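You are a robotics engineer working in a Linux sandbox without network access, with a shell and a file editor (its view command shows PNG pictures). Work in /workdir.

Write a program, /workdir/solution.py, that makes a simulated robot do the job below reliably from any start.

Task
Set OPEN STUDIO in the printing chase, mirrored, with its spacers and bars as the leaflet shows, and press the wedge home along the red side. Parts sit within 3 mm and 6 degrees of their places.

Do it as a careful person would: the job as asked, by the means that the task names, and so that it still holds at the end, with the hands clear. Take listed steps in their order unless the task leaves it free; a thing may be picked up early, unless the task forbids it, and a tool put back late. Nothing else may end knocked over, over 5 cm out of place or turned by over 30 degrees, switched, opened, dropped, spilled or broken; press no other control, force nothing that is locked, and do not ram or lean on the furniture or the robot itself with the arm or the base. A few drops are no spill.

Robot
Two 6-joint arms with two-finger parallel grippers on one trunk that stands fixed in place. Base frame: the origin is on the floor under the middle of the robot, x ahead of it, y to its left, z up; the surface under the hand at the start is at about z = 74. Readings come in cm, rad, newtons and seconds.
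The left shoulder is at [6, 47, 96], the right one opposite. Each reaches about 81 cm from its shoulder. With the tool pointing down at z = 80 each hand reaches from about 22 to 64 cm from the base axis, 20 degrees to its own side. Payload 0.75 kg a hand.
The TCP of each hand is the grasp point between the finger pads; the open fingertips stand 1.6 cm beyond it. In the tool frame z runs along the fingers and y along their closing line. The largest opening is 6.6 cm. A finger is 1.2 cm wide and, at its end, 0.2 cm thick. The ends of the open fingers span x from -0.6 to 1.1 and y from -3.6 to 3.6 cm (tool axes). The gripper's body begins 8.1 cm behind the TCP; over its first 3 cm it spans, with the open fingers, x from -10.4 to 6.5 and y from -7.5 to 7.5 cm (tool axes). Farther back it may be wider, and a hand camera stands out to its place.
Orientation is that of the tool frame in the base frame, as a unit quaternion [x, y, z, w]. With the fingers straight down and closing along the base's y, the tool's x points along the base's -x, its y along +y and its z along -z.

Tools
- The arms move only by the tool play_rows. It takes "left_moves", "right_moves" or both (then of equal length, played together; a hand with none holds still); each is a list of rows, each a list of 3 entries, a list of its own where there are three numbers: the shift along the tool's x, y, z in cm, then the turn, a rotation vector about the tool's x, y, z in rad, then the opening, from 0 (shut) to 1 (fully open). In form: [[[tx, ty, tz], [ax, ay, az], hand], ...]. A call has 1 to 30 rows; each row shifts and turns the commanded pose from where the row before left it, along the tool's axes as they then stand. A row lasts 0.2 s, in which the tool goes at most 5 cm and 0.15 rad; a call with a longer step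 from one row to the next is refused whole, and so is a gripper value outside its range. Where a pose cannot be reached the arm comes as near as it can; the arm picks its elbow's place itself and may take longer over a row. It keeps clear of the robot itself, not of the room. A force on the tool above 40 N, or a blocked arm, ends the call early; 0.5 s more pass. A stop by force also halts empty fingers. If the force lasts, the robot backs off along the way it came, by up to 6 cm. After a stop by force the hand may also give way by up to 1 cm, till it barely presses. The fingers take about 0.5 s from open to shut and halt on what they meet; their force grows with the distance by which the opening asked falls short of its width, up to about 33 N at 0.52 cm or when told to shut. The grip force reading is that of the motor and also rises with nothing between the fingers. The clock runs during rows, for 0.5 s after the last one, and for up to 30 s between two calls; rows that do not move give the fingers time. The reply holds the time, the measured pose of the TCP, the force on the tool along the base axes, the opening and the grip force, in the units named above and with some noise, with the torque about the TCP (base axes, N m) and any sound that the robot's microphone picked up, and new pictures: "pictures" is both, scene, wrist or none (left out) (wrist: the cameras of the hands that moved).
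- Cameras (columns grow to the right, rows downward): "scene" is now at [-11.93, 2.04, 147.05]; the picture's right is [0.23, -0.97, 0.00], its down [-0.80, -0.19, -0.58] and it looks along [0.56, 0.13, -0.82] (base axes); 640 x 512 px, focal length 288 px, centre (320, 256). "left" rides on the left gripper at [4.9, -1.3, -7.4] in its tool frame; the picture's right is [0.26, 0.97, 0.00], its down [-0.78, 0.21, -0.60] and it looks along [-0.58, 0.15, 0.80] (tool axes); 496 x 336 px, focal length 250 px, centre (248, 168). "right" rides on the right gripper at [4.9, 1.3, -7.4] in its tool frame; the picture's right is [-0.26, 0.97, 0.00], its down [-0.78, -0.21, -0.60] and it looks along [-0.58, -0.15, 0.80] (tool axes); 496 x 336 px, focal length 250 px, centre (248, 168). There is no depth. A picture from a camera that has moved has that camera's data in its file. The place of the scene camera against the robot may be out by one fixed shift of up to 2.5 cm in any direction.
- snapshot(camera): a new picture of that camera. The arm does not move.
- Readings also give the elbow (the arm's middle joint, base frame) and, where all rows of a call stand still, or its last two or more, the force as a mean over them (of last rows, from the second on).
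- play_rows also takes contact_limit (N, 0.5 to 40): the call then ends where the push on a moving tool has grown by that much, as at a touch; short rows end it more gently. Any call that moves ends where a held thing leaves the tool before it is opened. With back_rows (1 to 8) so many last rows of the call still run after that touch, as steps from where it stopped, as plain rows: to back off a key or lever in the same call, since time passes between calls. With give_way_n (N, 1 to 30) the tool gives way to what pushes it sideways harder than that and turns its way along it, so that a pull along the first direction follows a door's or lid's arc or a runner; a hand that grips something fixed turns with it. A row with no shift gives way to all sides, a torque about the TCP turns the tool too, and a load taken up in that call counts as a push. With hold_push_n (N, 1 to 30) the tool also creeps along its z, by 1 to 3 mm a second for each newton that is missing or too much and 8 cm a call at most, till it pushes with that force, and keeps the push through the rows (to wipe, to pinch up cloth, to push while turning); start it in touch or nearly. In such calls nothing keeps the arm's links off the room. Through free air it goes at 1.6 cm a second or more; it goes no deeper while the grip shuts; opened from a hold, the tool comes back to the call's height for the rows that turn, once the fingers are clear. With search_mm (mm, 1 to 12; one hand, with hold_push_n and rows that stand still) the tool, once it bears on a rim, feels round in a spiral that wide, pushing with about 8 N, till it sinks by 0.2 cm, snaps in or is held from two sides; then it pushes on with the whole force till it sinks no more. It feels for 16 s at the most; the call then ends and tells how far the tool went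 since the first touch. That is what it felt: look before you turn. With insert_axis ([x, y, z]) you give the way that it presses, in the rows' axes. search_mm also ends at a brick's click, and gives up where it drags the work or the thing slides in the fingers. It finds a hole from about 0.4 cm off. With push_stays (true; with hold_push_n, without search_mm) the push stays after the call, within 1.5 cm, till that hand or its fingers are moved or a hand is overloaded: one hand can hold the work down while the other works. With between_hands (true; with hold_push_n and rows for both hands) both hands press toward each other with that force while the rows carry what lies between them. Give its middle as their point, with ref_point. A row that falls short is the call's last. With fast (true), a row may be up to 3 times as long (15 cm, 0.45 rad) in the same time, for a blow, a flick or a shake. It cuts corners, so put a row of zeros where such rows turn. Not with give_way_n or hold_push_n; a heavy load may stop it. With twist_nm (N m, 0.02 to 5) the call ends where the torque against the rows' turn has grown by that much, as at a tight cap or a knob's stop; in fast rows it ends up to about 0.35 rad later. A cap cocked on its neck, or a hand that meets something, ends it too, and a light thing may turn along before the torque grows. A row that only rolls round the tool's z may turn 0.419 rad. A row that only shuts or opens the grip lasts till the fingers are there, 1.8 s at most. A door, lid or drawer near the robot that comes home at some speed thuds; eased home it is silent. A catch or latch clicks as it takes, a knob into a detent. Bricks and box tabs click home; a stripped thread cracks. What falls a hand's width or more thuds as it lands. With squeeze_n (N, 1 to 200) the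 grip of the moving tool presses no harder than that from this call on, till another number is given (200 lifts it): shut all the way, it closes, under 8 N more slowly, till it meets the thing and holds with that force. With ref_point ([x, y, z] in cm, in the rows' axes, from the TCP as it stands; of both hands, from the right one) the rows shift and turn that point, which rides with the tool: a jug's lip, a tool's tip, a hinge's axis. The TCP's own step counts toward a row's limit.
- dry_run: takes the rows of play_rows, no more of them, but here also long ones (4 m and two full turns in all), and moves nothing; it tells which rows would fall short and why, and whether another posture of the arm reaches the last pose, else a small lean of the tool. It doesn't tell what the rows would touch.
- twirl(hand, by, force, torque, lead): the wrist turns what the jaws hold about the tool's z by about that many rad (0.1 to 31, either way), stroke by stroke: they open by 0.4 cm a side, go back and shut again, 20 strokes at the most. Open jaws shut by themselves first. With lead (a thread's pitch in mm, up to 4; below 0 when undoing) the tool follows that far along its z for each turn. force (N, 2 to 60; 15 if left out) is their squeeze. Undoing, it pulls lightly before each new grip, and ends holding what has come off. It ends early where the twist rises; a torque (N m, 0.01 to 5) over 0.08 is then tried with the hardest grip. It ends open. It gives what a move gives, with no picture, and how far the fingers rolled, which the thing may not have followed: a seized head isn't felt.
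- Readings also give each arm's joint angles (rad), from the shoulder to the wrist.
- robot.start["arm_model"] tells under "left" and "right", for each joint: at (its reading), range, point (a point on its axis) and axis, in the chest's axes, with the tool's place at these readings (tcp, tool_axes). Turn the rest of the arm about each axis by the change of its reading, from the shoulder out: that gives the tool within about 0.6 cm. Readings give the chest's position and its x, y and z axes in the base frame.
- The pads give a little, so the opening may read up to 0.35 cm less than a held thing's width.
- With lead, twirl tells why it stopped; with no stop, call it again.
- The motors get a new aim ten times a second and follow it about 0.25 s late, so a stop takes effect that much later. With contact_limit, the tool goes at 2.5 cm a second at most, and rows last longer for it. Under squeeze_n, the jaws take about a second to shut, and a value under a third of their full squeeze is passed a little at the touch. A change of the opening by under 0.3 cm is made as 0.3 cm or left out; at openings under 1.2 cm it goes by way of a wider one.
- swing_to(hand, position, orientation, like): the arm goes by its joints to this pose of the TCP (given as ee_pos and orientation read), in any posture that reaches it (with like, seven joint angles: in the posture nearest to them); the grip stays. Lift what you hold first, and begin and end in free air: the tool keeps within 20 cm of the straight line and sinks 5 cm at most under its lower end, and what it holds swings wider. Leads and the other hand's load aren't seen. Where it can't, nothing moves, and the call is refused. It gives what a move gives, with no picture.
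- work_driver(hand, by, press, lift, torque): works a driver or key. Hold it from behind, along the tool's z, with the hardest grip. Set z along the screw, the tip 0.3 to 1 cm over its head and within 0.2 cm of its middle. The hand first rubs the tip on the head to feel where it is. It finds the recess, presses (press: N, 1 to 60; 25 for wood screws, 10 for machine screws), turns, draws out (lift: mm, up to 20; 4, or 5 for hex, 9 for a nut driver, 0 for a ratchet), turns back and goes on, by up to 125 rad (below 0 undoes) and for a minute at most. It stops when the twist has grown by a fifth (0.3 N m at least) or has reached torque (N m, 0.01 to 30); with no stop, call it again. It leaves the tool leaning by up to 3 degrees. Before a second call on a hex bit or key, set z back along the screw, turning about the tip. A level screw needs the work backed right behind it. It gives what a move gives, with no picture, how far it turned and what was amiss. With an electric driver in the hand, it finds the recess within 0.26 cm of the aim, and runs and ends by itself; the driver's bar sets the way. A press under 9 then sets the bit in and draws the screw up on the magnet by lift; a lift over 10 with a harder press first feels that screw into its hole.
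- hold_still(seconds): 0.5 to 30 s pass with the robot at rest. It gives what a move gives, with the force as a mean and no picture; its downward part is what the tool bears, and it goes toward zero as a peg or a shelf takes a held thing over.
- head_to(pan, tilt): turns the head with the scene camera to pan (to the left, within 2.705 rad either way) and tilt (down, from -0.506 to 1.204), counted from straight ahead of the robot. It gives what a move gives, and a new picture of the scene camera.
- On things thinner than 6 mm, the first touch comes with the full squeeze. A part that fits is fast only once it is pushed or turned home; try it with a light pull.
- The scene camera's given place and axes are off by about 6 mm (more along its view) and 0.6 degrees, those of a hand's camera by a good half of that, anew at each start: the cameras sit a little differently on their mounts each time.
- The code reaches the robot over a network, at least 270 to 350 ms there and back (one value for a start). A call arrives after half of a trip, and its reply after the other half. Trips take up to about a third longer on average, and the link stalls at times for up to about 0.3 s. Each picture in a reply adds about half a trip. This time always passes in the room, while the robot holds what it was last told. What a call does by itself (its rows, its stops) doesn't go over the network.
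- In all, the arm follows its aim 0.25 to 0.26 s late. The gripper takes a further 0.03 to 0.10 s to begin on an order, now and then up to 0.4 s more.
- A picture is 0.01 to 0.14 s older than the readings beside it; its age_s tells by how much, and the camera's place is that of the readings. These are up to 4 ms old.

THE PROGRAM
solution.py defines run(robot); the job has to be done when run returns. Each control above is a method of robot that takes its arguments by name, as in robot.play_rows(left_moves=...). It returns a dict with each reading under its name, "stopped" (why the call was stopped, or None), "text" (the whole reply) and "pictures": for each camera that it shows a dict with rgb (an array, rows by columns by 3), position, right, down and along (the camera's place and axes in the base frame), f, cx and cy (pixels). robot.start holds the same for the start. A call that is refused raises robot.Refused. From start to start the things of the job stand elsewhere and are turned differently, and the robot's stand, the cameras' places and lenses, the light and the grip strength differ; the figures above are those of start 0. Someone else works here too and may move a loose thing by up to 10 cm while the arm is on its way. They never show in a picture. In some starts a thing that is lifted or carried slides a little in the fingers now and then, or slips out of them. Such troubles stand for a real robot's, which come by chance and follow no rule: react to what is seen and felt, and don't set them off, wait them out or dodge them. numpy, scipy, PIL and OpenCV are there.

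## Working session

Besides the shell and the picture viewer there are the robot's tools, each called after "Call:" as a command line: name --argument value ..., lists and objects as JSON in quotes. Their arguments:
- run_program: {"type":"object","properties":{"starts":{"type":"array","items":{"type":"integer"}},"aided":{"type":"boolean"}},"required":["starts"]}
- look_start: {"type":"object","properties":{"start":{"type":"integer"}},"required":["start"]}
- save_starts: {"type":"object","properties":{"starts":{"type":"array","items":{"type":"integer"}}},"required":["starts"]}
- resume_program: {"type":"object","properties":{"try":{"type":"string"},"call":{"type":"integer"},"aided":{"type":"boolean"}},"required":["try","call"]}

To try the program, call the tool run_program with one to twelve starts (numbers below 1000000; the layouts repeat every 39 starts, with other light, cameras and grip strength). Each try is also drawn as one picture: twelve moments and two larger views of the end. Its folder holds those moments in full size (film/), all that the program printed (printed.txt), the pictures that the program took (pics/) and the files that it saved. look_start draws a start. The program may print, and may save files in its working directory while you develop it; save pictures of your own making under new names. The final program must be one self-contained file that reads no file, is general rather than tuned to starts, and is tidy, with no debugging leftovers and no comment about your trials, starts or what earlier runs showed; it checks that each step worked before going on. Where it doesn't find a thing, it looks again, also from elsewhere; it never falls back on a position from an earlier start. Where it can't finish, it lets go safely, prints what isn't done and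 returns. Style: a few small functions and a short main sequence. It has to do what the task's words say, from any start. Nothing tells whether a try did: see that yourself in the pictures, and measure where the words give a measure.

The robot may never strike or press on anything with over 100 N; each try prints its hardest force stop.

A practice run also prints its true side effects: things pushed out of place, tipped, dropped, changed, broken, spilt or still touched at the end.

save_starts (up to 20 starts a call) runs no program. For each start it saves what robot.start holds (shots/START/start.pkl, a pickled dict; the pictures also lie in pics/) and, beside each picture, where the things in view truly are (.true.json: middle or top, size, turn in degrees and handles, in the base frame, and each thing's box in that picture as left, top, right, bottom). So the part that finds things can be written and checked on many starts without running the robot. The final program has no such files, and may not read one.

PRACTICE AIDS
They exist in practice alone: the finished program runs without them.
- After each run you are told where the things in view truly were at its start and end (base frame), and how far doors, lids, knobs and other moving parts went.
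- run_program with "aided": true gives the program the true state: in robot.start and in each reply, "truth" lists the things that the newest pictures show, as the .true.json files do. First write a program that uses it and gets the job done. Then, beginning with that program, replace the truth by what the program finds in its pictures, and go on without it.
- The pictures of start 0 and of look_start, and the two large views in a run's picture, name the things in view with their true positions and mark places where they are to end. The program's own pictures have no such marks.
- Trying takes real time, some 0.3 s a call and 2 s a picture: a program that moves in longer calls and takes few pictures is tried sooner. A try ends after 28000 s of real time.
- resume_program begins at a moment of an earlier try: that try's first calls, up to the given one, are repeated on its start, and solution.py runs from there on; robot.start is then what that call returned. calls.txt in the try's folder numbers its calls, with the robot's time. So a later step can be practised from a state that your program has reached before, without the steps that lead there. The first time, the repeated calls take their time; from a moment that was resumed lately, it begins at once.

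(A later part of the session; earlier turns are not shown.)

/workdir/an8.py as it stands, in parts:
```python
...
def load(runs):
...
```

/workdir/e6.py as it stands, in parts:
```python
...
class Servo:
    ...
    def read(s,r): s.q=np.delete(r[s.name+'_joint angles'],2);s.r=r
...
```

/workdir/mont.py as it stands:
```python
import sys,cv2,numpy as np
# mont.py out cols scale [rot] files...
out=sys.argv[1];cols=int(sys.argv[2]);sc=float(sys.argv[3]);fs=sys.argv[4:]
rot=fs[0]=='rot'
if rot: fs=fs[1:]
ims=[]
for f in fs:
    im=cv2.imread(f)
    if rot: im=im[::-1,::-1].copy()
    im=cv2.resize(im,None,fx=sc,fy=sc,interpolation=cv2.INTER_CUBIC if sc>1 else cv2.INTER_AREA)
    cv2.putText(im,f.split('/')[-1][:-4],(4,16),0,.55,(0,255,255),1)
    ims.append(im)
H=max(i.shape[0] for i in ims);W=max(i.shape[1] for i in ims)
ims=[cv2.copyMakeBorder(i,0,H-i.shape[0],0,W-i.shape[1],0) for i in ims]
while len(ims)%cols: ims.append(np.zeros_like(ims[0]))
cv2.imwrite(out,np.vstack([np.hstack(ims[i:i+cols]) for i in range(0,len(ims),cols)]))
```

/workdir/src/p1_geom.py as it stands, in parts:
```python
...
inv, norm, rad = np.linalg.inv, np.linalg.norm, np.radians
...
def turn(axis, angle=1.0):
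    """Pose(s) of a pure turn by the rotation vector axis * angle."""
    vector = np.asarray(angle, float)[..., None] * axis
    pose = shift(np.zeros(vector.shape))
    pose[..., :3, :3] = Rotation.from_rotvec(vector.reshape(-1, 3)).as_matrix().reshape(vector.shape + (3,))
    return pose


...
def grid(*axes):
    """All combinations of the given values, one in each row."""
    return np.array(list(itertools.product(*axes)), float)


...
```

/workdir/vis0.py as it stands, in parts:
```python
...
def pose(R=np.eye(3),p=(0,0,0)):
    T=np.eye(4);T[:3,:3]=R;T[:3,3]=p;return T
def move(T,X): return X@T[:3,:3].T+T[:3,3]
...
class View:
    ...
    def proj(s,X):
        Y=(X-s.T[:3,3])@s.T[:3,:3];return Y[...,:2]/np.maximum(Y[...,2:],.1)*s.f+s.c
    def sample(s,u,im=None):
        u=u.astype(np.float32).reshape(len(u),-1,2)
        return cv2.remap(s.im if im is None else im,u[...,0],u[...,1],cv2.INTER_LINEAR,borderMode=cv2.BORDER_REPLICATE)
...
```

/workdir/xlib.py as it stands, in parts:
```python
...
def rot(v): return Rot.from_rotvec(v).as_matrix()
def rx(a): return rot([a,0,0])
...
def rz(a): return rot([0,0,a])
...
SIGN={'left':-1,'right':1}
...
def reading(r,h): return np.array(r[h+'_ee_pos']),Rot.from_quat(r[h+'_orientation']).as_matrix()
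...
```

```bash
cd /workdir
python3 - <<'E'
import json,glob,pickle,collections
seen={}
for f in glob.glob('shots/*/pics/*.true.json'):
    d=json.load(open(f))
    for t in d['things']: seen.setdefault(t['name'],t)
for f in glob.glob('runs/00[4-7]*/log.pkl'):
    for r in pickle.load(open(f,'rb')):
        for t in r.get('truth',[]): seen.setdefault(t['name'],(f,t))
for k,t in seen.items(): print(k,t)
E
python3 mont.py v/a.png 3 1 rot runs/005_start0/pics/{153,155,158,160,162,165}_left.png; ls runs/007_start0/pics/*.png
```

```text
printing chase {'name': 'printing chase', 'centre': [52.2, -6.0, 74.8], 'size': [16.3, 14.3, 1.6], 'yaw': -90.0, 'tilt': 0, 'foot_top_z': [74.0, 75.6], 'box': [296, 226, 354, 267]}
metal spacer {'name': 'metal spacer', 'centre': [42.2, -22.9, 74.9], 'size': [1.8, 3.4, 1.7], 'yaw': -157.0, 'tilt': 90, 'foot_top_z': [74.0, 75.8], 'box': [379, 263, 393, 275]}
letter o block {'name': 'letter o block', 'centre': [67.0, 21.1, 75.2], 'size': [2.7, 3.4, 2.3], 'yaw': -150.0, 'tilt': 0, 'foot_top_z': [74.0, 76.3]}
letter p block {'name': 'letter p block', 'centre': [48.5, 6.9, 76.0], 'size': [2.4, 3.4, 2.3], 'yaw': -90.0, 'tilt': 0, 'foot_top_z': [74.8, 77.1], 'box': [276, 247, 285, 261]}
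letter e block {'name': 'letter e block', 'centre': [55.9, 16.3, 76.0], 'size': [2.1, 3.4, 2.3], 'yaw': 57.0, 'tilt': 0, 'foot_top_z': [74.8, 77.1], 'box': [243, 231, 256, 244]}
letter n block {'name': 'letter n block', 'centre': [35.1, 22.7, 75.2], 'size': [2.8, 3.4, 2.3], 'yaw': -59.0, 'tilt': 0, 'foot_top_z': [74.0, 76.3], 'box': [211, 289, 227, 307]}
spacing bar {'name': 'spacing bar', 'centre': [58.4, -25.7, 75.6], 'size': [13.6, 1.7, 1.7], 'yaw': -90.0, 'tilt': 0, 'foot_top_z': [74.8, 76.5], 'box': [363, 221, 408, 231]}
letter s block {'name': 'letter s block', 'centre': [33.8, 13.2, 75.2], 'size': [2.2, 3.4, 2.3], 'yaw': 13.0, 'tilt': 0, 'foot_top_z': [74.0, 76.3], 'box': [247, 294, 263, 308]}
letter t block {'name': 'letter t block', 'centre': [55.9, 6.8, 76.0], 'size': [2.3, 3.4, 2.3], 'yaw': -90.0, 'tilt': 0, 'foot_top_z': [74.8, 77.1], 'box': [277, 229, 285, 242]}
letter u block {'name': 'letter u block', 'centre': [48.5, 14.2, 76.0], 'size': [2.5, 3.4, 2.3], 'yaw': -90.0, 'tilt': 0, 'foot_top_z': [74.8, 77.1], 'box': [250, 248, 260, 262]}
letter d block {'name': 'letter d block', 'centre': [38.6, 31.7, 75.2], 'size': [2.6, 3.4, 2.3], 'yaw': -148.0, 'tilt': 0, 'foot_top_z': [74.0, 76.3], 'box': [178, 280, 196, 297]}
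letter i block {'name': 'letter i block', 'centre': [61.5, 22.5, 75.2], 'size': [1.3, 3.4, 2.3], 'yaw': 45.0, 'tilt': 0, 'foot_top_z': [74.0, 76.3]}
locking wedge {'name': 'locking wedge', 'centre': [50.3, -25.7, 76.1], 'size': [13.6, 1.4, 2.7], 'yaw': -90.0, 'tilt': 0, 'foot_top_z': [74.8, 77.5], 'box': [367, 238, 415, 249]}
letter r block ('runs/006_start5/log.pkl', {'name': 'letter r block', 'centre': [48.5, 28.0, 76.0], 'size': [3.0, 3.4, 2.3], 'yaw': -90.0, 'tilt': 0, 'foot_top_z': [74.8, 77.1]})
letter a block ('runs/006_start5/log.pkl', {'name': 'letter a block', 'centre': [55.9, 31.2, 76.0], 'size': [2.9, 3.4, 2.3], 'yaw': -90.0, 'tilt': 0, 'foot_top_z': [74.8, 77.1]})
forme leaflet ('runs/006_start5/log.pkl', {'name': 'forme leaflet', 'centre': [67.2, 4.0, 88.8], 'size': [42.0, 11.5, 29.6], 'yaw': -90.0, 'tilt': 0, 'foot_top_z': [74.0, 103.6]})
furniture board ('runs/006_start5/log.pkl', {'name': 'furniture board', 'centre': [52.2, -15.7, 74.4], 'size': [17.0, 15.0, 0.8], 'yaw': -90.0, 'tilt': 0, 'foot_top_z': [74.0, 74.8]})
runs/007_start0/pics/000_left.png
runs/007_start0/pics/000_right.png
runs/007_start0/pics/000_scene.png
runs/007_start0/pics/004_right.png
runs/007_start0/pics/006_right.png
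runs/007_start0/pics/009_right.png
runs/007_start0/pics/012_right.png
runs/007_start0/pics/013_right.png
runs/007_start0/pics/018_right.png
runs/007_start0/pics/020_right.png
runs/007_start0/pics/023_right.png
```

View /workdir/v/a.png

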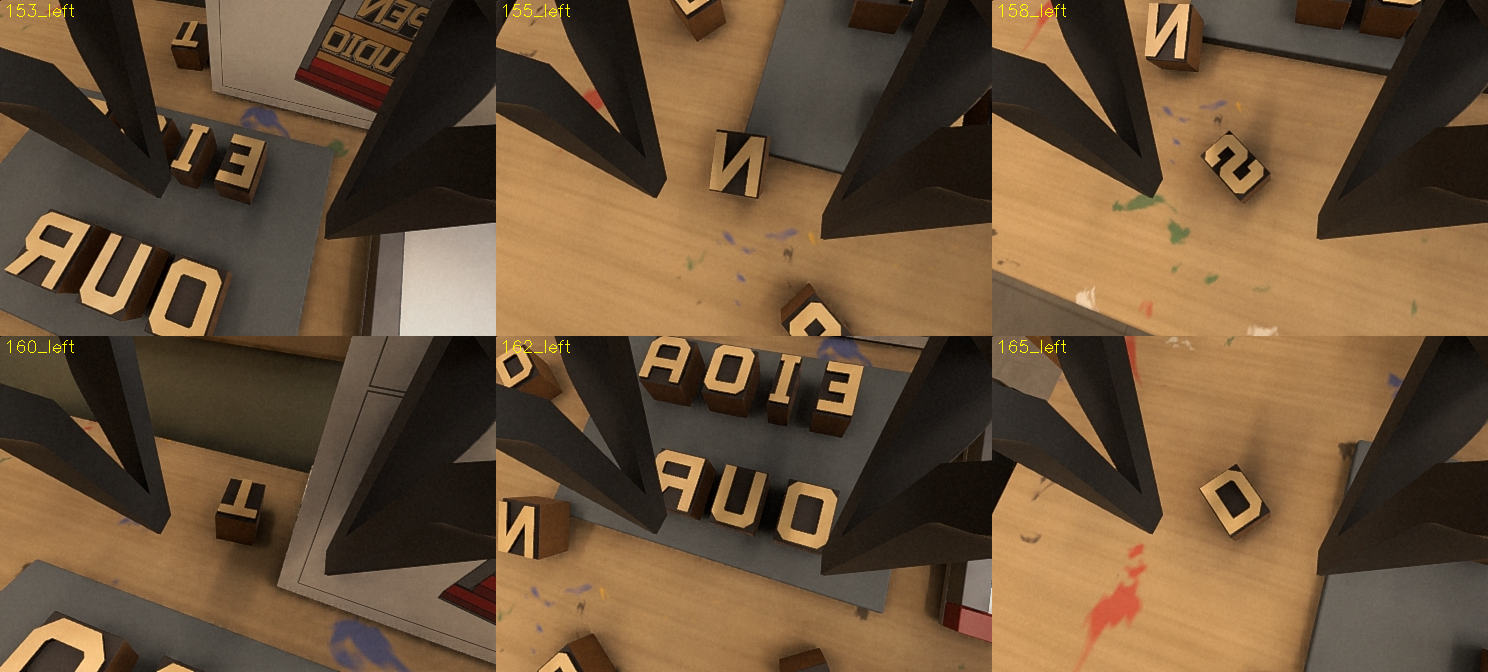

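```bash
cd /workdir && cat > an12.py <<'E'
from vis0 import *
import pickle
V=[]
for run in ['005_start0','006_start0','006_start5']:
    L=pickle.load(open(f'runs/{run}/log.pkl','rb'))
    for i,h,s,n,T in pickle.load(open(f'runs/{run}/cams.pkl','rb')):
        if s>.6 and n>200:
            v=View(L[i]['pictures'][h],L[i][h+'_width'],h);v.T=T;V.append(v)
def rect(T,w,h,s,k=3,maxd=99):
    g=np.stack(np.meshgrid(np.arange(-w/2,w/2,1/s)+.5/s,np.arange(h/2,-h/2,-1/s)-.5/s,[0]),-1)[:,:,0];P=move(T,g);acc=0;W=0
    for v in V:
        u=v.proj(P);f=v.sample(u,v.free)*(u>0).all(2)*(u<[495,335]).all(2);d=np.linalg.norm(v.T[:3,3]-T[:3,3]);c=abs((v.T[:3,3]-T[:3,3])@T[:3,2])/d
        w_=f[...,None]*(c/d*15)**k;acc=acc+v.sample(u)*w_;W=W+w_
    im=(acc/(W+1e-9)).astype(np.uint8).copy()
    return im
def ticks(im,s,step):
    H,W=im.shape[:2]
    for x in np.arange(-30,30,step):
        for y in np.arange(-30,30,step): cv2.circle(im,(int(W/2+x*s),int(H/2+y*s)),1 if x and y else 2,(0,255,255),-1)
    return im
R=rz(-np.pi/2)
a=ticks(rect(pose(R,(55.9,31.2,77.1)),4,4,100,6),100,.5);b=ticks(rect(pose(R,(48.5,28,77.1)),4,4,100,6),100,.5)
c=ticks(rect(pose(R,(52.2,26,74.8)),30,20,25,2),25,1)
d=ticks(rect(pose(R@rx(np.radians(76)),(61.7,4,74))@pose(p=(0,15,0)),48,36,16,2),16,3)
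out=np.zeros((980,1520,3),np.uint8);out[:400,:400]=a;out[:400,400:800]=b;out[400:900,:750]=c;out[400:976,750:1518]=d
cv2.imwrite('v/a.png',out[...,::-1])
E
python3 an12.py; python3 mont.py v/b.png 3 1 rot runs/007_start0/pics/{004,006,009,012,018,020}_right.png
```

```text
(no output)
```

View /workdir/v/a.png

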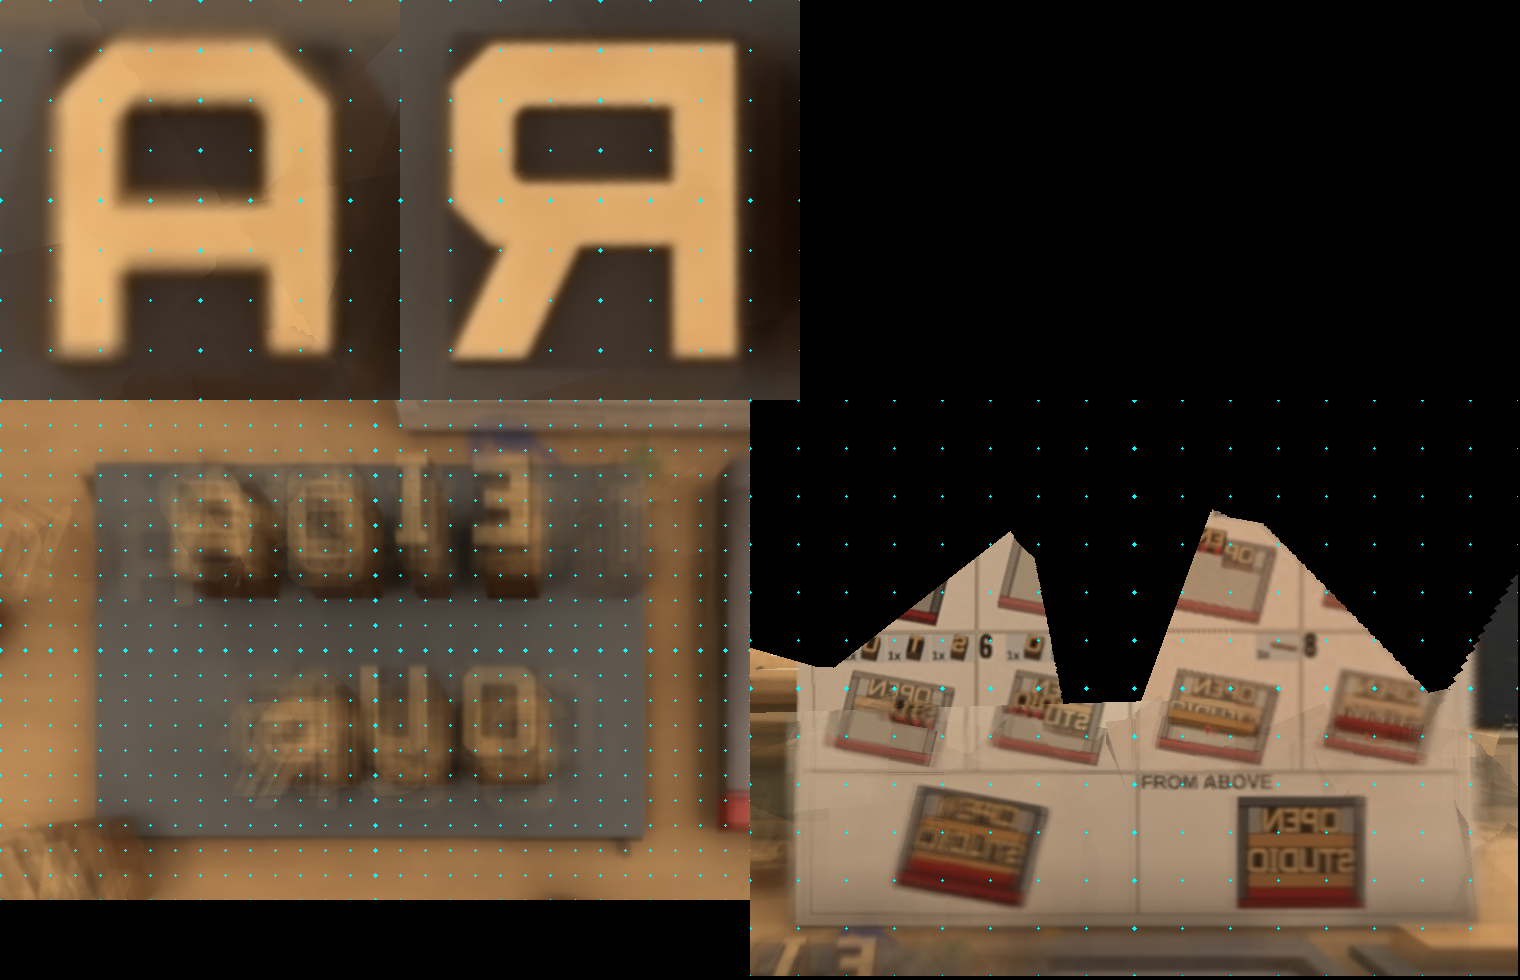

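View /workdir/v/b.png

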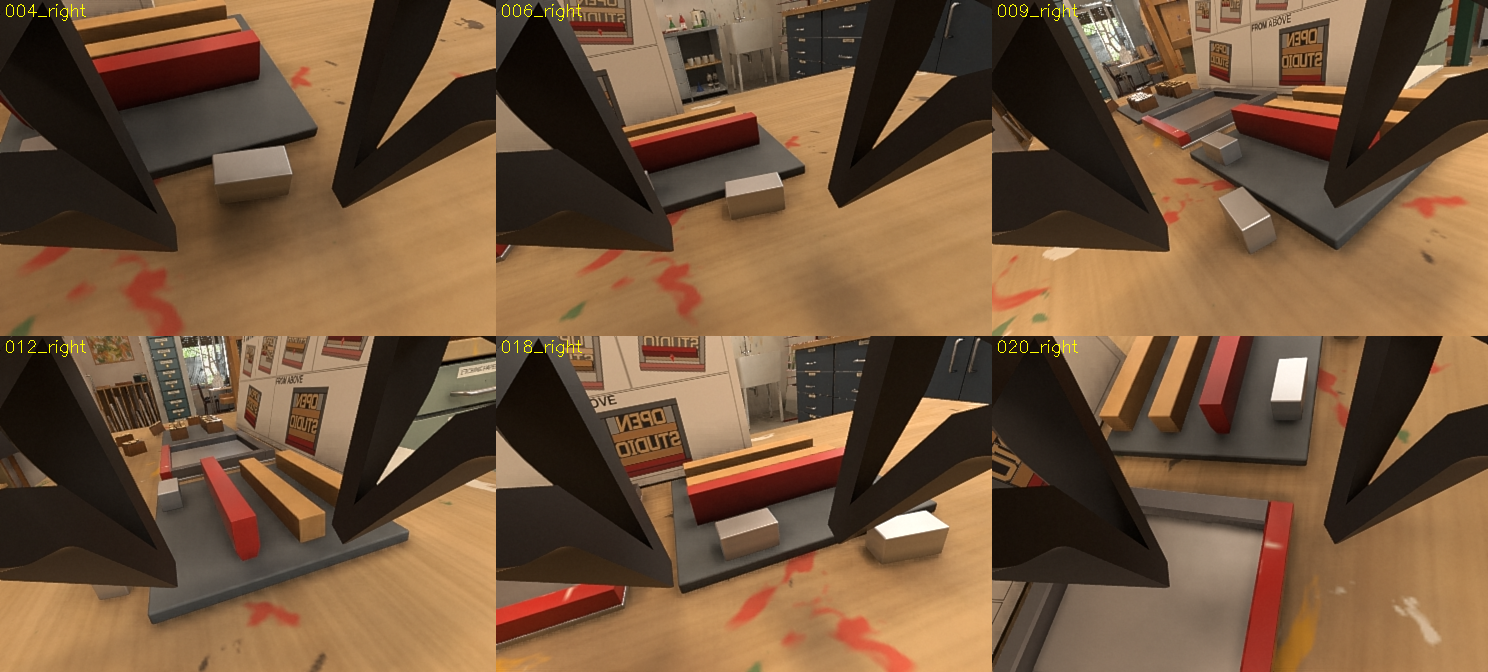

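```bash
cd /workdir
cat > an13.py <<'E'
import pickle,numpy as np,cv2
out=[]
for h in ('left','right'):
    ims=np.array([pickle.load(open(f'shots/{s}/start.pkl','rb'))['pictures'][h]['rgb'] for s in range(39)])
    out.append(ims[[0,3,6,9]])
im=np.vstack([np.hstack([cv2.resize(np.clip(255*(i[70:200,130:370]/255.)**.55,0,255).astype(np.uint8),None,fx=3,fy=3,interpolation=cv2.INTER_CUBIC) for i in o[:2]]) for o in out])
L=pickle.load(open('runs/006_start5/log.pkl','rb'))
F=[r for r in L[1:] if r['tag'] and 'finger' in r['tag']]
print([(r['cmd'][0],r[r['cmd'][0]+'_width']) for r in F])
b=np.hstack([np.clip(255*(r['pictures'][r['cmd'][0]]['rgb']/255.)**.55,0,255).astype(np.uint8)[:,8:488] for r in F[:3]])
cv2.imwrite('v/a.png',np.vstack([im,b])[...,::-1])
E
python3 an13.py
```

```text
[('left', 6.59), ('left', 5.0), ('left', 3.29), ('left', 1.59), ('left', 0.0), ('right', 6.59), ('right', 5.0), ('right', 3.29), ('right', 1.7), ('right', 0.0)]
```

View /workdir/v/a.png

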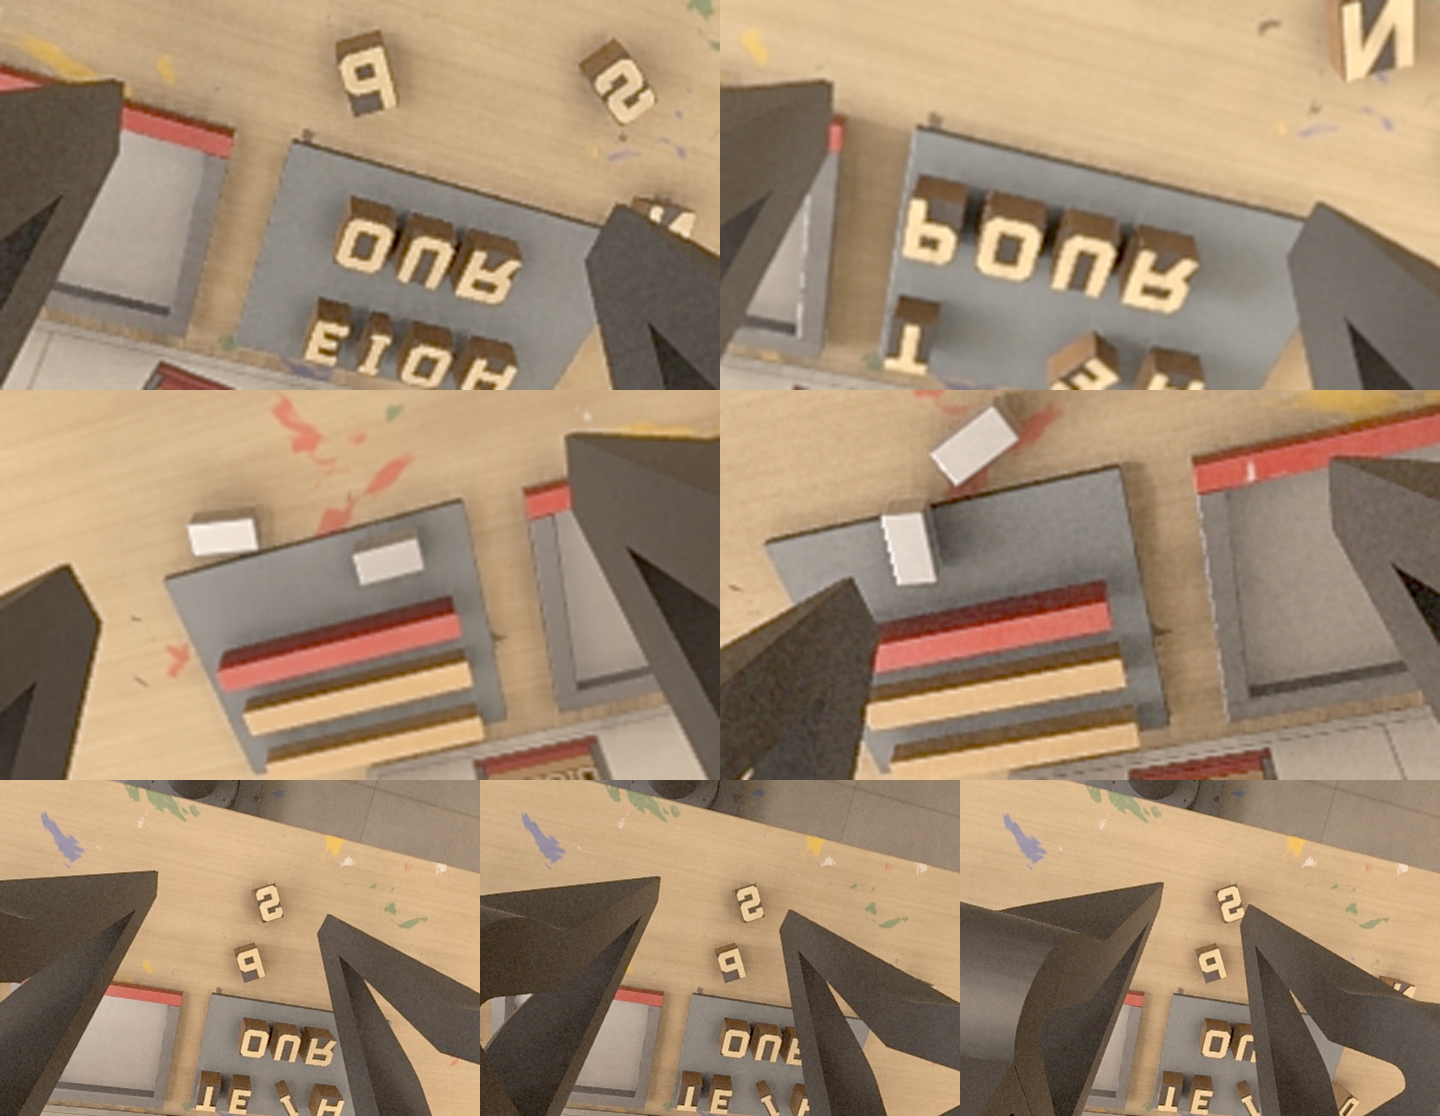

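```bash
cd /workdir && cat > src/p2_shapes.py <<'E'


# ---------------------------------------------------------------- shapes of the things

TABLE, MAT_HEIGHT = 74.0, 0.8
INNER, FLOOR, RIM = np.array([6.95, 5.95]), -0.45, 0.8      # the chase's well, from its middle
LETTER_WIDTH = dict(O=2.7, P=2.4, E=2.1, N=2.8, S=2.2, T=2.3, U=2.5, D=2.6, I=1.3, A=2.9, R=3.0)
FACE, SHOULDER = 1.15, 0.93                                 # heights over a letter's middle
PIXEL = 0.16                                                # of a glyph's bitmap
UPRIGHT, HALF_TURN = np.eye(4), turn(Z, np.pi)


def rectangle(x, y):
    return [(-x, -y), (x, -y), (x, y), (-x, y)]


def glyph_loops(letter):
    """Outline (anticlockwise) and hole of a mirrored glyph, seen from above."""
    a, b, c, t = LETTER_WIDTH[letter] / 2 - 0.08, 1.57, 0.41, 0.63
    i, j, h = a - t, b - t, t / 2
    bowl = [(i, -0.44), (i, -b), (a, -b), (a, b), (c - a, b), (-a, b - c), (-a, c - 0.44), (c - a, -0.44)]
    half = {
        "O": [(c - a, -b), (a - c, -b), (a, c - b), (a, b - c)],
        "N": [(-a, -b), (0.75 - a, -b), (i, 0.56), (i, -b), (a, -b)],
        "I": [(-a, -b), (a, -b), (a, -1.12), (h, -1.12), (h, 1.12), (a, 1.12)],
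        "S": [(h - a, -b), (a - h, -b), (a, h - b), (a, -t), (i, -t), (i, -j), (-i, -j), (-i, -h), (a - h, -h),
              (a, 0), (a, b - h)]}
    whole = {
        "P": bowl,
        "R": bowl + [(-0.87, -0.44), (-a, -b), (0.7 - a, -b), (-0.16, -0.44)],
        "D": [(0.57 - a, -b), (a, -b), (a, b), (0.57 - a, b), (-a, 1), (-a, -1)],
        "E": [(-a, -b), (a, -b), (a, b), (-a, b), (-a, j), (i, j), (i, h), (-0.57, h), (-0.57, -h), (i, -h),
              (i, -j), (-a, -j)],
        "T": [(-h, -b), (h, -b), (h, j), (a, j), (a, b), (-a, b), (-a, j), (-h, j)],
        "U": [(c - a, -b), (a - c, -b), (a, c - b), (a, b), (i, b), (i, -j), (-i, -j), (-i, b), (-a, b),
              (-a, c - b)],
        "A": [(-a, -b), (-i, -b), (-i, -0.69), (i, -0.69), (i, -b), (a, -b), (a, j), (i, b), (-i, b), (-a, j)]}
    outline = whole.get(letter) or half[letter] + [(-x, -y) for x, y in half[letter]]
    low = dict(O=-j, D=-j, P=0.19, R=0.19, A=-0.06).get(letter)
    return [outline] + ([] if low is None else [[(-i, low), (-i, j), (i, j), (i, low)]])


def loop_edges(outline, z, tone=0, up=Z):
    """Edges as (start, end, normal of the face on their left, of the other face, tone of the left)."""
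    return [((*a, z), (*b, z), up, -up, tone) for a, b in zip(outline, outline[1:] + outline[:1])]


def prism_edges(outline, low, high, tone=0):
    edges, ends = [], np.array(outline, float)
    sides = np.cross(np.c_[np.roll(ends, -1, 0) - ends, np.zeros(len(ends))], Z)
    for k, (a, side) in enumerate(zip(ends, sides)):
        b, side, before = ends[(k + 1) % len(ends)], side / norm(side), sides[k - 1] / norm(sides[k - 1])
        for start, end, left, right in (((*a, high), (*b, high), Z, side), ((*a, low), (*b, low), side, -Z),
                                        ((*a, high), (*a, low), side, before)):
            edges += [(start, end, left, right, tone), (end, start, right, left, tone)]
    return edges


class Shape:
    """A rigid model: edges to look for, solid boxes, a colour, and the turns that leave it as it is."""

    def __init__(self, size, colour, edges=None, boxes=None, alike=(UPRIGHT, HALF_TURN), glyph=None):
        self.half, self.colour, self.alike, self.glyph = np.array(size) / 2, colour, np.array(alike), glyph
        edges = edges or prism_edges(rectangle(*self.half[:2]), -self.half[2], self.half[2])
        self.start, self.end, self.left, self.right, self.tone = (np.array(a, float) for a in zip(*edges))
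        self.boxes = np.array(boxes or [(-self.half, self.half)], float)
        self.corners = grid(*[(-1, 1)] * 3) * self.half
        self.radius = norm(self.half)

    def height(self, pose):
        """How far the thing reaches above and below its middle."""
        return np.abs(pose[..., 2, :3]) @ self.half


def letter_shape(letter):
    a, loops = LETTER_WIDTH[letter] / 2, glyph_loops(letter)
    edges = prism_edges(rectangle(a, 1.7), -FACE, SHOULDER, -1) + sum((loop_edges(l, FACE, 1) for l in loops), [])
    boxes = [((-a, -1.7, -FACE), (a, 1.7, SHOULDER)), ((0.08 - a, -1.57, 0), (a - 0.08, 1.57, FACE))]
    size = np.array([int(2 * a / PIXEL), 21])
    bitmap = np.zeros(size[::-1] * 8, np.uint8)
    cv2.fillPoly(bitmap, [np.int32(np.round((np.array(l) / PIXEL + size / 2) * 8 - 0.5)) for l in loops], 255)
    glyph = cv2.GaussianBlur(cv2.resize(np.float32(bitmap), size, interpolation=cv2.INTER_AREA), (0, 0), 0.5)
    alike = (UPRIGHT, HALF_TURN) if letter in "OINS" else (UPRIGHT,)
    return Shape((2 * a, 3.4, 2.3), "dark", edges, boxes, alike, glyph)


def wedge_shape():
    profile = [(-0.5, -1.35), (0.5, -1.35), (0.7, -0.7), (0.7, 1.35), (-0.7, 1.35), (-0.7, -0.7)]
    edges = [(*np.roll(edge[:4], 1, 1), 0) for edge in prism_edges(profile, -6.8, 6.8)]
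    boxes = [((-6.8, -0.5, -1.35), (6.8, 0.5, 1.35)), ((-6.8, -0.7, -0.7), (6.8, 0.7, 1.35))]
    return Shape((13.6, 1.4, 2.7), "red", edges, boxes)


def chase_shape():
    (a, b), (c, d) = INNER + 1.2, INNER
    edges = (prism_edges(rectangle(a, b), -RIM, RIM) + loop_edges(rectangle(c + 0.08, d + 0.08)[::-1], RIM)
             + loop_edges(rectangle(c, d), FLOOR))
    boxes = [((-a, -b, -RIM), (a, b, FLOOR)), ((-a, -b, -RIM), (-c, b, RIM)), ((c, -b, -RIM), (a, b, RIM)),
             ((-a, -b, -RIM), (a, -d, RIM)), ((-a, d, -RIM), (a, b, RIM))]
    return Shape((2 * a, 2 * b, 2 * RIM), "grey", edges, boxes, (UPRIGHT,))


def leaflet_shape():
    """The leaning sheet with its stand, as a flight of thin boxes."""
    low, high = (-5.6, -14.8), (1.8, 14.8)
    corners = [(-21, *low), (21, *low), (21, *high), (-21, *high)]
    front = np.cross(X, np.subtract(corners[2], corners[1]))
    edges = [(a, b, front, -front, 0) for a, b in zip(corners, corners[1:] + corners[:1])]
    steps = np.linspace(low, high, 9)
    boxes = [((-21, a[0], a[1]), (21, b[0] + 0.4, b[1])) for a, b in zip(steps, steps[1:])]
    return Shape((42, 11.5, 29.6), "grey", edges, boxes + [((-18, -2, -14.8), (18, 5.75, 8))], (UPRIGHT,))


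def rolls(axis, count):
    return [flip @ turn(axis, 2 * np.pi * k / count) for k in range(count) for flip in (UPRIGHT, HALF_TURN)]


SHAPES = {letter: letter_shape(letter) for letter in LETTER_WIDTH} | {
    "spacer": Shape((1.8, 3.4, 1.7), "grey", alike=rolls(Y, 2)),
    "bar": Shape((13.6, 1.7, 1.7), "wood", alike=rolls(X, 4)),
    "wedge": wedge_shape(),
    "chase": chase_shape(),
    "letter board": Shape((22, 15, MAT_HEIGHT), "grey"),
    "bar board": Shape((17, 15, MAT_HEIGHT), "grey"),
    "leaflet": leaflet_shape()}
E
cat > an14.py <<'E'
# finger bundle adjustment: corners + long edges of each finger from dark-mask contours
import pickle,numpy as np,cv2
from scipy.optimize import least_squares
from xlib import *
def cam(r,h):
    p=r['pictures'][h];t,R=reading(r,h);U,_,V=np.linalg.svd(np.array([p['right'],p['down'],p['along']]).T)
    return R.T@(p['position']-t),R.T@U@V
C={h:[cam(pickle.load(open(f'shots/{s}/start.pkl','rb')),h) for s in range(39)] for h in SIGN}
NOM={h:(np.mean([c[0] for c in C[h]],0),Rot.from_matrix([c[1] for c in C[h]]).mean().as_matrix()) for h in SIGN}
for h in SIGN: print(h,NOM[h][0].round(3),Rot.from_matrix(NOM[h][1]).as_euler('ZYZ',True).round(2).tolist(),np.std([c[0] for c in C[h]],0))
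pics=[(s,h,r['pictures'][h]['rgb'],r[h+'_width']) for s in range(39) for r in [pickle.load(open(f'shots/{s}/start.pkl','rb'))] for h in SIGN]
for s in (0,5,24):
    for r in pickle.load(open(f'runs/006_start{s}/log.pkl','rb'))[1:]:
        h=r['cmd'][0]
        if r['tag'] and 'finger' in r['tag'] and r[h+'_width']>3: pics.append((s,h,r['pictures'][h]['rgb'],r[h+'_width']))
keys=sorted({p[:2] for p in pics})
def segs(g,w,sd):
    y=sd*w/2;a=np.array([g[0],y,g[2]]);b=np.array([g[1],y,g[2]]);o=b+[0,sd*g[3],0]
    return [(a+[-g[4]*3.,0,-3.],a),(a,b),(o,o+[g[5]*3.,sd*g[6]*3.,-3.])]
def proj(P,h,m):
    Y=(P-NOM[h][0]-m[:3])@rot(m[3:])@NOM[h][1];return Y[:,:2]/Y[:,2:]*250.5+[247.5,167.5]
def model(g,m,h,w):
    U=[];N=[]
    for sd in (-1,1):
        for (a,b),n in zip(segs(g,w,sd),(10,5,10)):
            u=proj(a+(b-a)*np.linspace(.15,.85,n)[:,None],h,m);t=u[-1]-u[0];t/=np.linalg.norm(t);U.append(u);N.append(np.tile(np.array([t[1],-t[0]])*sd,(n,1)))
    return np.vstack(U),np.vstack(N)
def meas(im,U,N,R):
    k=np.arange(-R,R+.1,.5);u=(U[:,None]+k[:,None]*N[:,None]).astype(np.float32);P=cv2.remap(im,u[...,0],u[...,1],1)
    G=(P[:,2:]-P[:,:-2])/(P[:,1:-1]+30);j=G[:,1:-1].argmax(1)+1;i=np.arange(len(U));a,b,c=[(P[:,2:]-P[:,:-2])[i,j+d] for d in (-1,0,1)]
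    return U+N*(k[j+1]+np.clip(.25*(a-c)/np.minimum(a-2*b+c,-1e-6),-1,1))[:,None],np.clip(G[i,j]/.15,0,1)
g=np.array([-.15,.65,1.65,.2,.176,.21,.33]);M={k:np.zeros(6) for k in keys};ims=[cv2.GaussianBlur(p[2].mean(2).astype(np.float32),(0,0),.7) for p in pics]
pri=np.r_[[1/.2]*3,[1/.004]*3]*.3
for R in (16,8,4,2.5,2.5):
    O=[meas(im,*model(g,M[p[:2]],p[1],p[3]),R) for im,p in zip(ims,pics)]
    def res1(g,m,k): 
        return np.concatenate([((u-U)*N).sum(1)*q for p,(u,q) in zip(pics,O) if p[:2]==k for U,N in [model(g,m,p[1],p[3])]])
    for k in keys: M[k]=least_squares(lambda m:np.r_[res1(g,m,k),m*pri*3],M[k],loss='cauchy',f_scale=max(R/6,.5),max_nfev=8).x
    if R<5:
        S=np.zeros((7,7));b=np.zeros(7)
        for k in keys:
            r=res1(g,M[k],k);w=1/np.sqrt(1+(r/.5)**2);A=np.array([res1(g+d,M[k],k)-r for d in np.eye(7)*1e-5]).T/1e-5*w[:,None];B=np.array([res1(g,M[k]+d,k)-r for d in np.eye(6)*1e-6]).T/1e-6*w[:,None]
            A=np.vstack([A,np.zeros((6,7))]);B=np.vstack([B,np.diag(pri*3)]);r=np.r_[r*w,M[k]*pri*3];Pn=np.eye(len(r))-B@np.linalg.pinv(B)
            S+=A.T@Pn@A;b+=A.T@Pn@r
        g=g-np.linalg.solve(S+np.eye(7),b)
    r=np.concatenate([res1(g,M[k],k) for k in keys]);print(R,np.round(g,3).tolist(),np.median(abs(r)))
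for h in SIGN: m=np.array([M[k] for k in keys if k[1]==h]);print(h,m.mean(0)*[1,1,1,57,57,57],m.std(0)*[1,1,1,57,57,57],np.linalg.norm(m[:,:3],axis=1).max())
pickle.dump((g,M,NOM),open('finger.pkl','wb'))
E
python3 an14.py
```

```text
left [ 4.85 -1.28 -7.4 ] [165.18, 36.63, -90.03] [0.02 0.02 0.02]
right [ 4.85  1.29 -7.37] [-165.18, 36.64, -89.96] [0.02 0.02 0.03]
16 [-0.15, 0.65, 1.65, 0.2, 0.176, 0.21, 0.33] 1.124229775473656
8 [-0.15, 0.65, 1.65, 0.2, 0.176, 0.21, 0.33] 0.5598472411550872
4 [-0.081, 0.841, 1.684, 0.034, 0.165, 0.212, 0.395] 2.358045267954897
2.5 [-0.069, 0.901, 1.769, 0.118, 0.161, 0.24, 0.351] 0.19082179185934298
2.5 [-0.066, 0.912, 1.814, 0.106, 0.163, 0.256, 0.385] 0.16834401618092296
left [-0.08  0.07 -0.15  0.19  0.38  0.08] [0.24 0.18 0.33 0.43 0.92 0.36] 0.7782231821535618
right [-0.05 -0.16 -0.11 -0.46  0.41 -0.03] [0.27 0.22 0.34 0.72 1.11 0.17] 0.892431580097569
```

```bash
cd /workdir && sed -i 's/for R in (16,8,4,2.5,2.5):/for R in (18,12,8,6,4,2.5,2.5,2.5,2.5,2.5):/; s/g=np.array(\[-.15,.65,1.65,.2,.176,.21,.33\])/g=np.array([-.07,.9,1.8,.1,.163,.25,.37])/; s/pri=np.r_\[\[1\/.2\]\*3,\[1\/.004\]\*3\]\*.3/pri=np.r_[[1\/.2]*3,[1\/.003]*3]*.3/' an14.py && cat >> an14.py <<'E'
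print(sorted((round(float(np.mean(abs(res1(g,M[k],k)))),2),k) for k in keys)[-6:])
out=[]
for i in (0,7,80,82):
    p=pics[i];im=cv2.resize(np.clip(255*(p[2]/255.)**.6,0,255).astype(np.uint8),None,fx=2,fy=2,interpolation=cv2.INTER_CUBIC)
    for u in model(g,M[p[:2]],p[1],p[3])[0]: cv2.circle(im,tuple(((u+.5)*2).astype(int).tolist()),1,(0,255,255),-1)
    out.append(im[100:460,130:860])
cv2.imwrite('v/a.png',np.vstack([np.hstack(out[:2]),np.hstack(out[2:])])[...,::-1])
E
python3 an14.py
```

```text
left [ 4.85 -1.28 -7.4 ] [165.18, 36.63, -90.03] [0.02 0.02 0.02]
right [ 4.85  1.29 -7.37] [-165.18, 36.64, -89.96] [0.02 0.02 0.03]
18 [-0.07, 0.9, 1.8, 0.1, 0.163, 0.25, 0.37] 0.8193331188549876
12 [-0.07, 0.9, 1.8, 0.1, 0.163, 0.25, 0.37] 0.4260270871428524
8 [-0.07, 0.9, 1.8, 0.1, 0.163, 0.25, 0.37] 0.3841611133974563
6 [-0.07, 0.9, 1.8, 0.1, 0.163, 0.25, 0.37] 0.34476954256642095
4 [-0.134, 0.876, 1.596, 0.041, 0.176, 0.216, 0.415] 1.7933882434740769
2.5 [-0.131, 0.881, 1.563, -0.089, 0.183, 0.165, 0.501] 0.28399773796597827
2.5 [-0.124, 0.94, 1.568, -0.146, 0.184, 0.131, 0.575] 0.3558694630892295
2.5 [-0.138, 0.877, 1.587, 0.046, 0.177, 0.198, 0.426] 0.39690367184654624
2.5 [-0.145, 0.876, 1.592, 0.045, 0.174, 0.208, 0.417] 0.28523216838737697
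2.5 [-0.142, 0.883, 1.585, 0.03, 0.176, 0.206, 0.426] 0.21346167420770507
left [-0.    0.18 -0.05  1.   -0.01  0.28] [0.22 0.3  0.34 0.82 0.03 1.06] 1.010577248264815
right [ 0.02 -0.25 -0.01 -1.   -0.04 -0.36] [0.26 0.16 0.36 0.74 0.41 0.46] 0.89915170736033
[(0.47, (5, 'left')), (0.47, (13, 'left')), (0.47, (24, 'left')), (0.49, (6, 'right')), (0.49, (33, 'left')), (0.57, (0, 'right'))]
```

View /workdir/v/a.png

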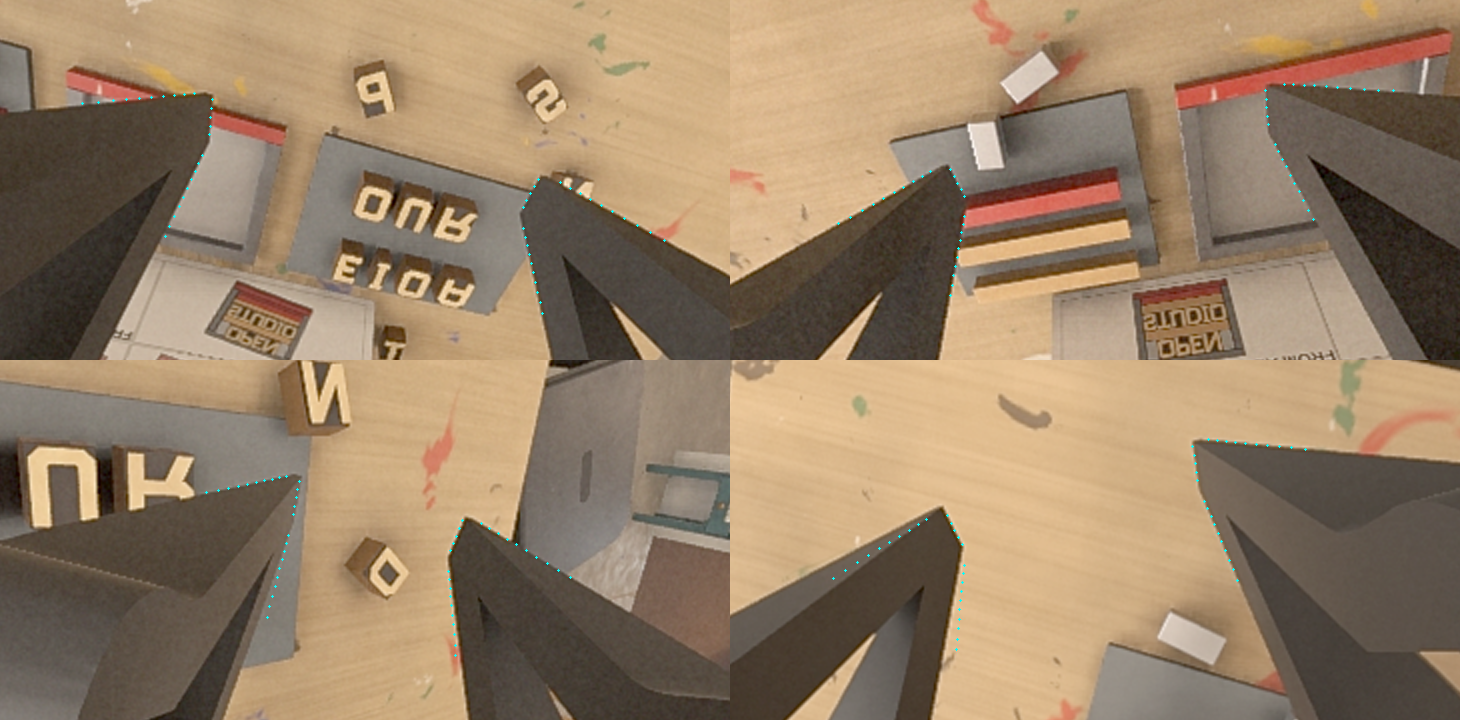

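```bash
cd /workdir && cat > an15.py <<'E'
exec(open('an14.py').read().split("g=np.array([-.07")[0])
g,M,_=pickle.load(open('finger.pkl','rb'));ims=[cv2.GaussianBlur(p[2].mean(2).astype(np.float32),(0,0),.7) for p in pics]
OBS=[]
for im,p in zip(ims,pics):
    U,N=model(g,M[p[:2]],p[1],p[3]);k=0;o=[]
    for n in (10,5,10)*2:
        u,nn=U[k:k+n],N[k:k+n];k+=n;t=np.linspace(0,1,n)[:,None];best=[]
        for a in np.arange(-4,4.1,.5):
            for b in np.arange(-8,8.1,.5):
                v=u+nn*(a+(b*t if len(o)%3==2 else b*(1-t) if len(o)%3==0 else 0*t));f=lambda d:cv2.remap(im,*((v+d*nn).astype(np.float32).T[:,None]),1)[0]
                best.append((np.clip((f(1)-f(-1))/(f(-1)+30),-1,.5).sum()+1e-3*(f(1)-f(-1)).sum(),a,b,v))
        v=max(best,key=lambda x:x[0])[3];v,q=meas(im,v,nn,1.5);o.append((v,q))
    OBS.append((np.vstack([x[0] for x in o]),np.concatenate([x[1] for x in o])))
def model2(G,m,h,w):
    a=model(G[:7],m,h,w+G[14]);b=model(G[7:14],m,h,w+G[14]);return np.vstack([a[0][:25],b[0][25:]]),np.vstack([a[1][:25],b[1][25:]])
for sym in (0,1):
  G=np.r_[g,g,0];M={k:np.zeros(6) for k in keys};pri=np.r_[[1/.2]*3,[1/.003]*3]*.5
  T=np.eye(15) if not sym else np.vstack([np.eye(8)[:7],np.eye(8)])
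  def res1(G,m,k): return np.concatenate([((u-U)*N).sum(1)*q for p,(u,q) in zip(pics,OBS) if p[:2]==k for U,N in [model2(G,m,p[1],p[3])]])
  for it,sc in enumerate((20,8,3,1.5,1,.7,.5,.5,.5)):
    S=0;b=0;keep={}
    for k in keys:
        r=res1(G,M[k],k);w=1/np.sqrt(1+(r/sc)**2);A=np.array([res1(G+d,M[k],k)-r for d in T.T*1e-5]).T/1e-5*w[:,None];B=np.array([res1(G,M[k]+d,k)-r for d in np.eye(6)*1e-6]).T/1e-6*w[:,None]
        A=np.vstack([A,np.zeros((6,A.shape[1]))]);B=np.vstack([B,np.diag(pri)]);r=np.r_[r*w,M[k]*pri];Bi=np.linalg.pinv(B);Pn=np.eye(len(r))-B@Bi
        S=S+A.T@Pn@A;b=b+A.T@Pn@r;keep[k]=(A,Bi,r)
    d=-np.linalg.solve(S+np.eye(len(b)),b);G=G+T@d
    for k,(A,Bi,r) in keep.items(): M[k]=M[k]-Bi@(r+A@d)
  r=np.concatenate([res1(G,M[k],k) for k in keys]);print(np.round(G,3).tolist(),np.median(abs(r)),np.mean(abs(r)>1))
  for h in SIGN: m=np.array([M[k] for k in keys if k[1]==h]);print(h,m.mean(0)*[1,1,1,57,57,57],m.std(0)*[1,1,1,57,57,57],np.linalg.norm(m[:,:3],axis=1).max())
pickle.dump((G,M),open('finger2.pkl','wb'))
out=[]
for i in (0,7,80,82):
    p=pics[i];im=cv2.resize(np.clip(255*(p[2]/255.)**.6,0,255).astype(np.uint8),None,fx=2,fy=2,interpolation=cv2.INTER_CUBIC)
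    for u in model2(G,M[p[:2]],p[1],p[3])[0]: cv2.circle(im,tuple(((u+.5)*2).astype(int).tolist()),1,(0,255,255),-1)
    out.append(im[100:460,130:860])
cv2.imwrite('v/a.png',np.vstack([np.hstack(out[:2]),np.hstack(out[2:])])[...,::-1])
E
time python3 an15.py
```

```text
left [ 4.85 -1.28 -7.4 ] [165.18, 36.63, -90.03] [0.02 0.02 0.02]
right [ 4.85  1.29 -7.37] [-165.18, 36.64, -89.96] [0.02 0.02 0.03]
[-0.237, 0.832, 1.782, -0.051, 0.181, 0.216, 0.389, -0.271, 0.816, 1.846, -0.084, 0.178, 0.216, 0.39, 0.161] 0.263014280022747 0.093125
left [-0.01  0.   -0.01  0.22 -0.01 -0.1 ] [0.24 0.21 0.42 0.13 0.06 0.18] 1.3324115728201584
right [ 0.01 -0.06  0.01 -0.22  0.01  0.1 ] [0.27 0.2  0.37 0.17 0.07 0.24] 0.8946805120935689
[-0.255, 0.823, 1.816, -0.068, 0.179, 0.216, 0.39, -0.255, 0.823, 1.816, -0.068, 0.179, 0.216, 0.39, 0.162] 0.2636116055201607 0.09166666666666666
left [-0.01  0.01 -0.03  0.21 -0.01 -0.09] [0.24 0.21 0.42 0.13 0.06 0.18] 1.342385263404992
right [ 0.01 -0.05  0.03 -0.22  0.    0.11] [0.27 0.2  0.37 0.17 0.07 0.24] 0.9065108380896546
real	0m22.936s
user	0m22.946s
sys	0m0.136s
```

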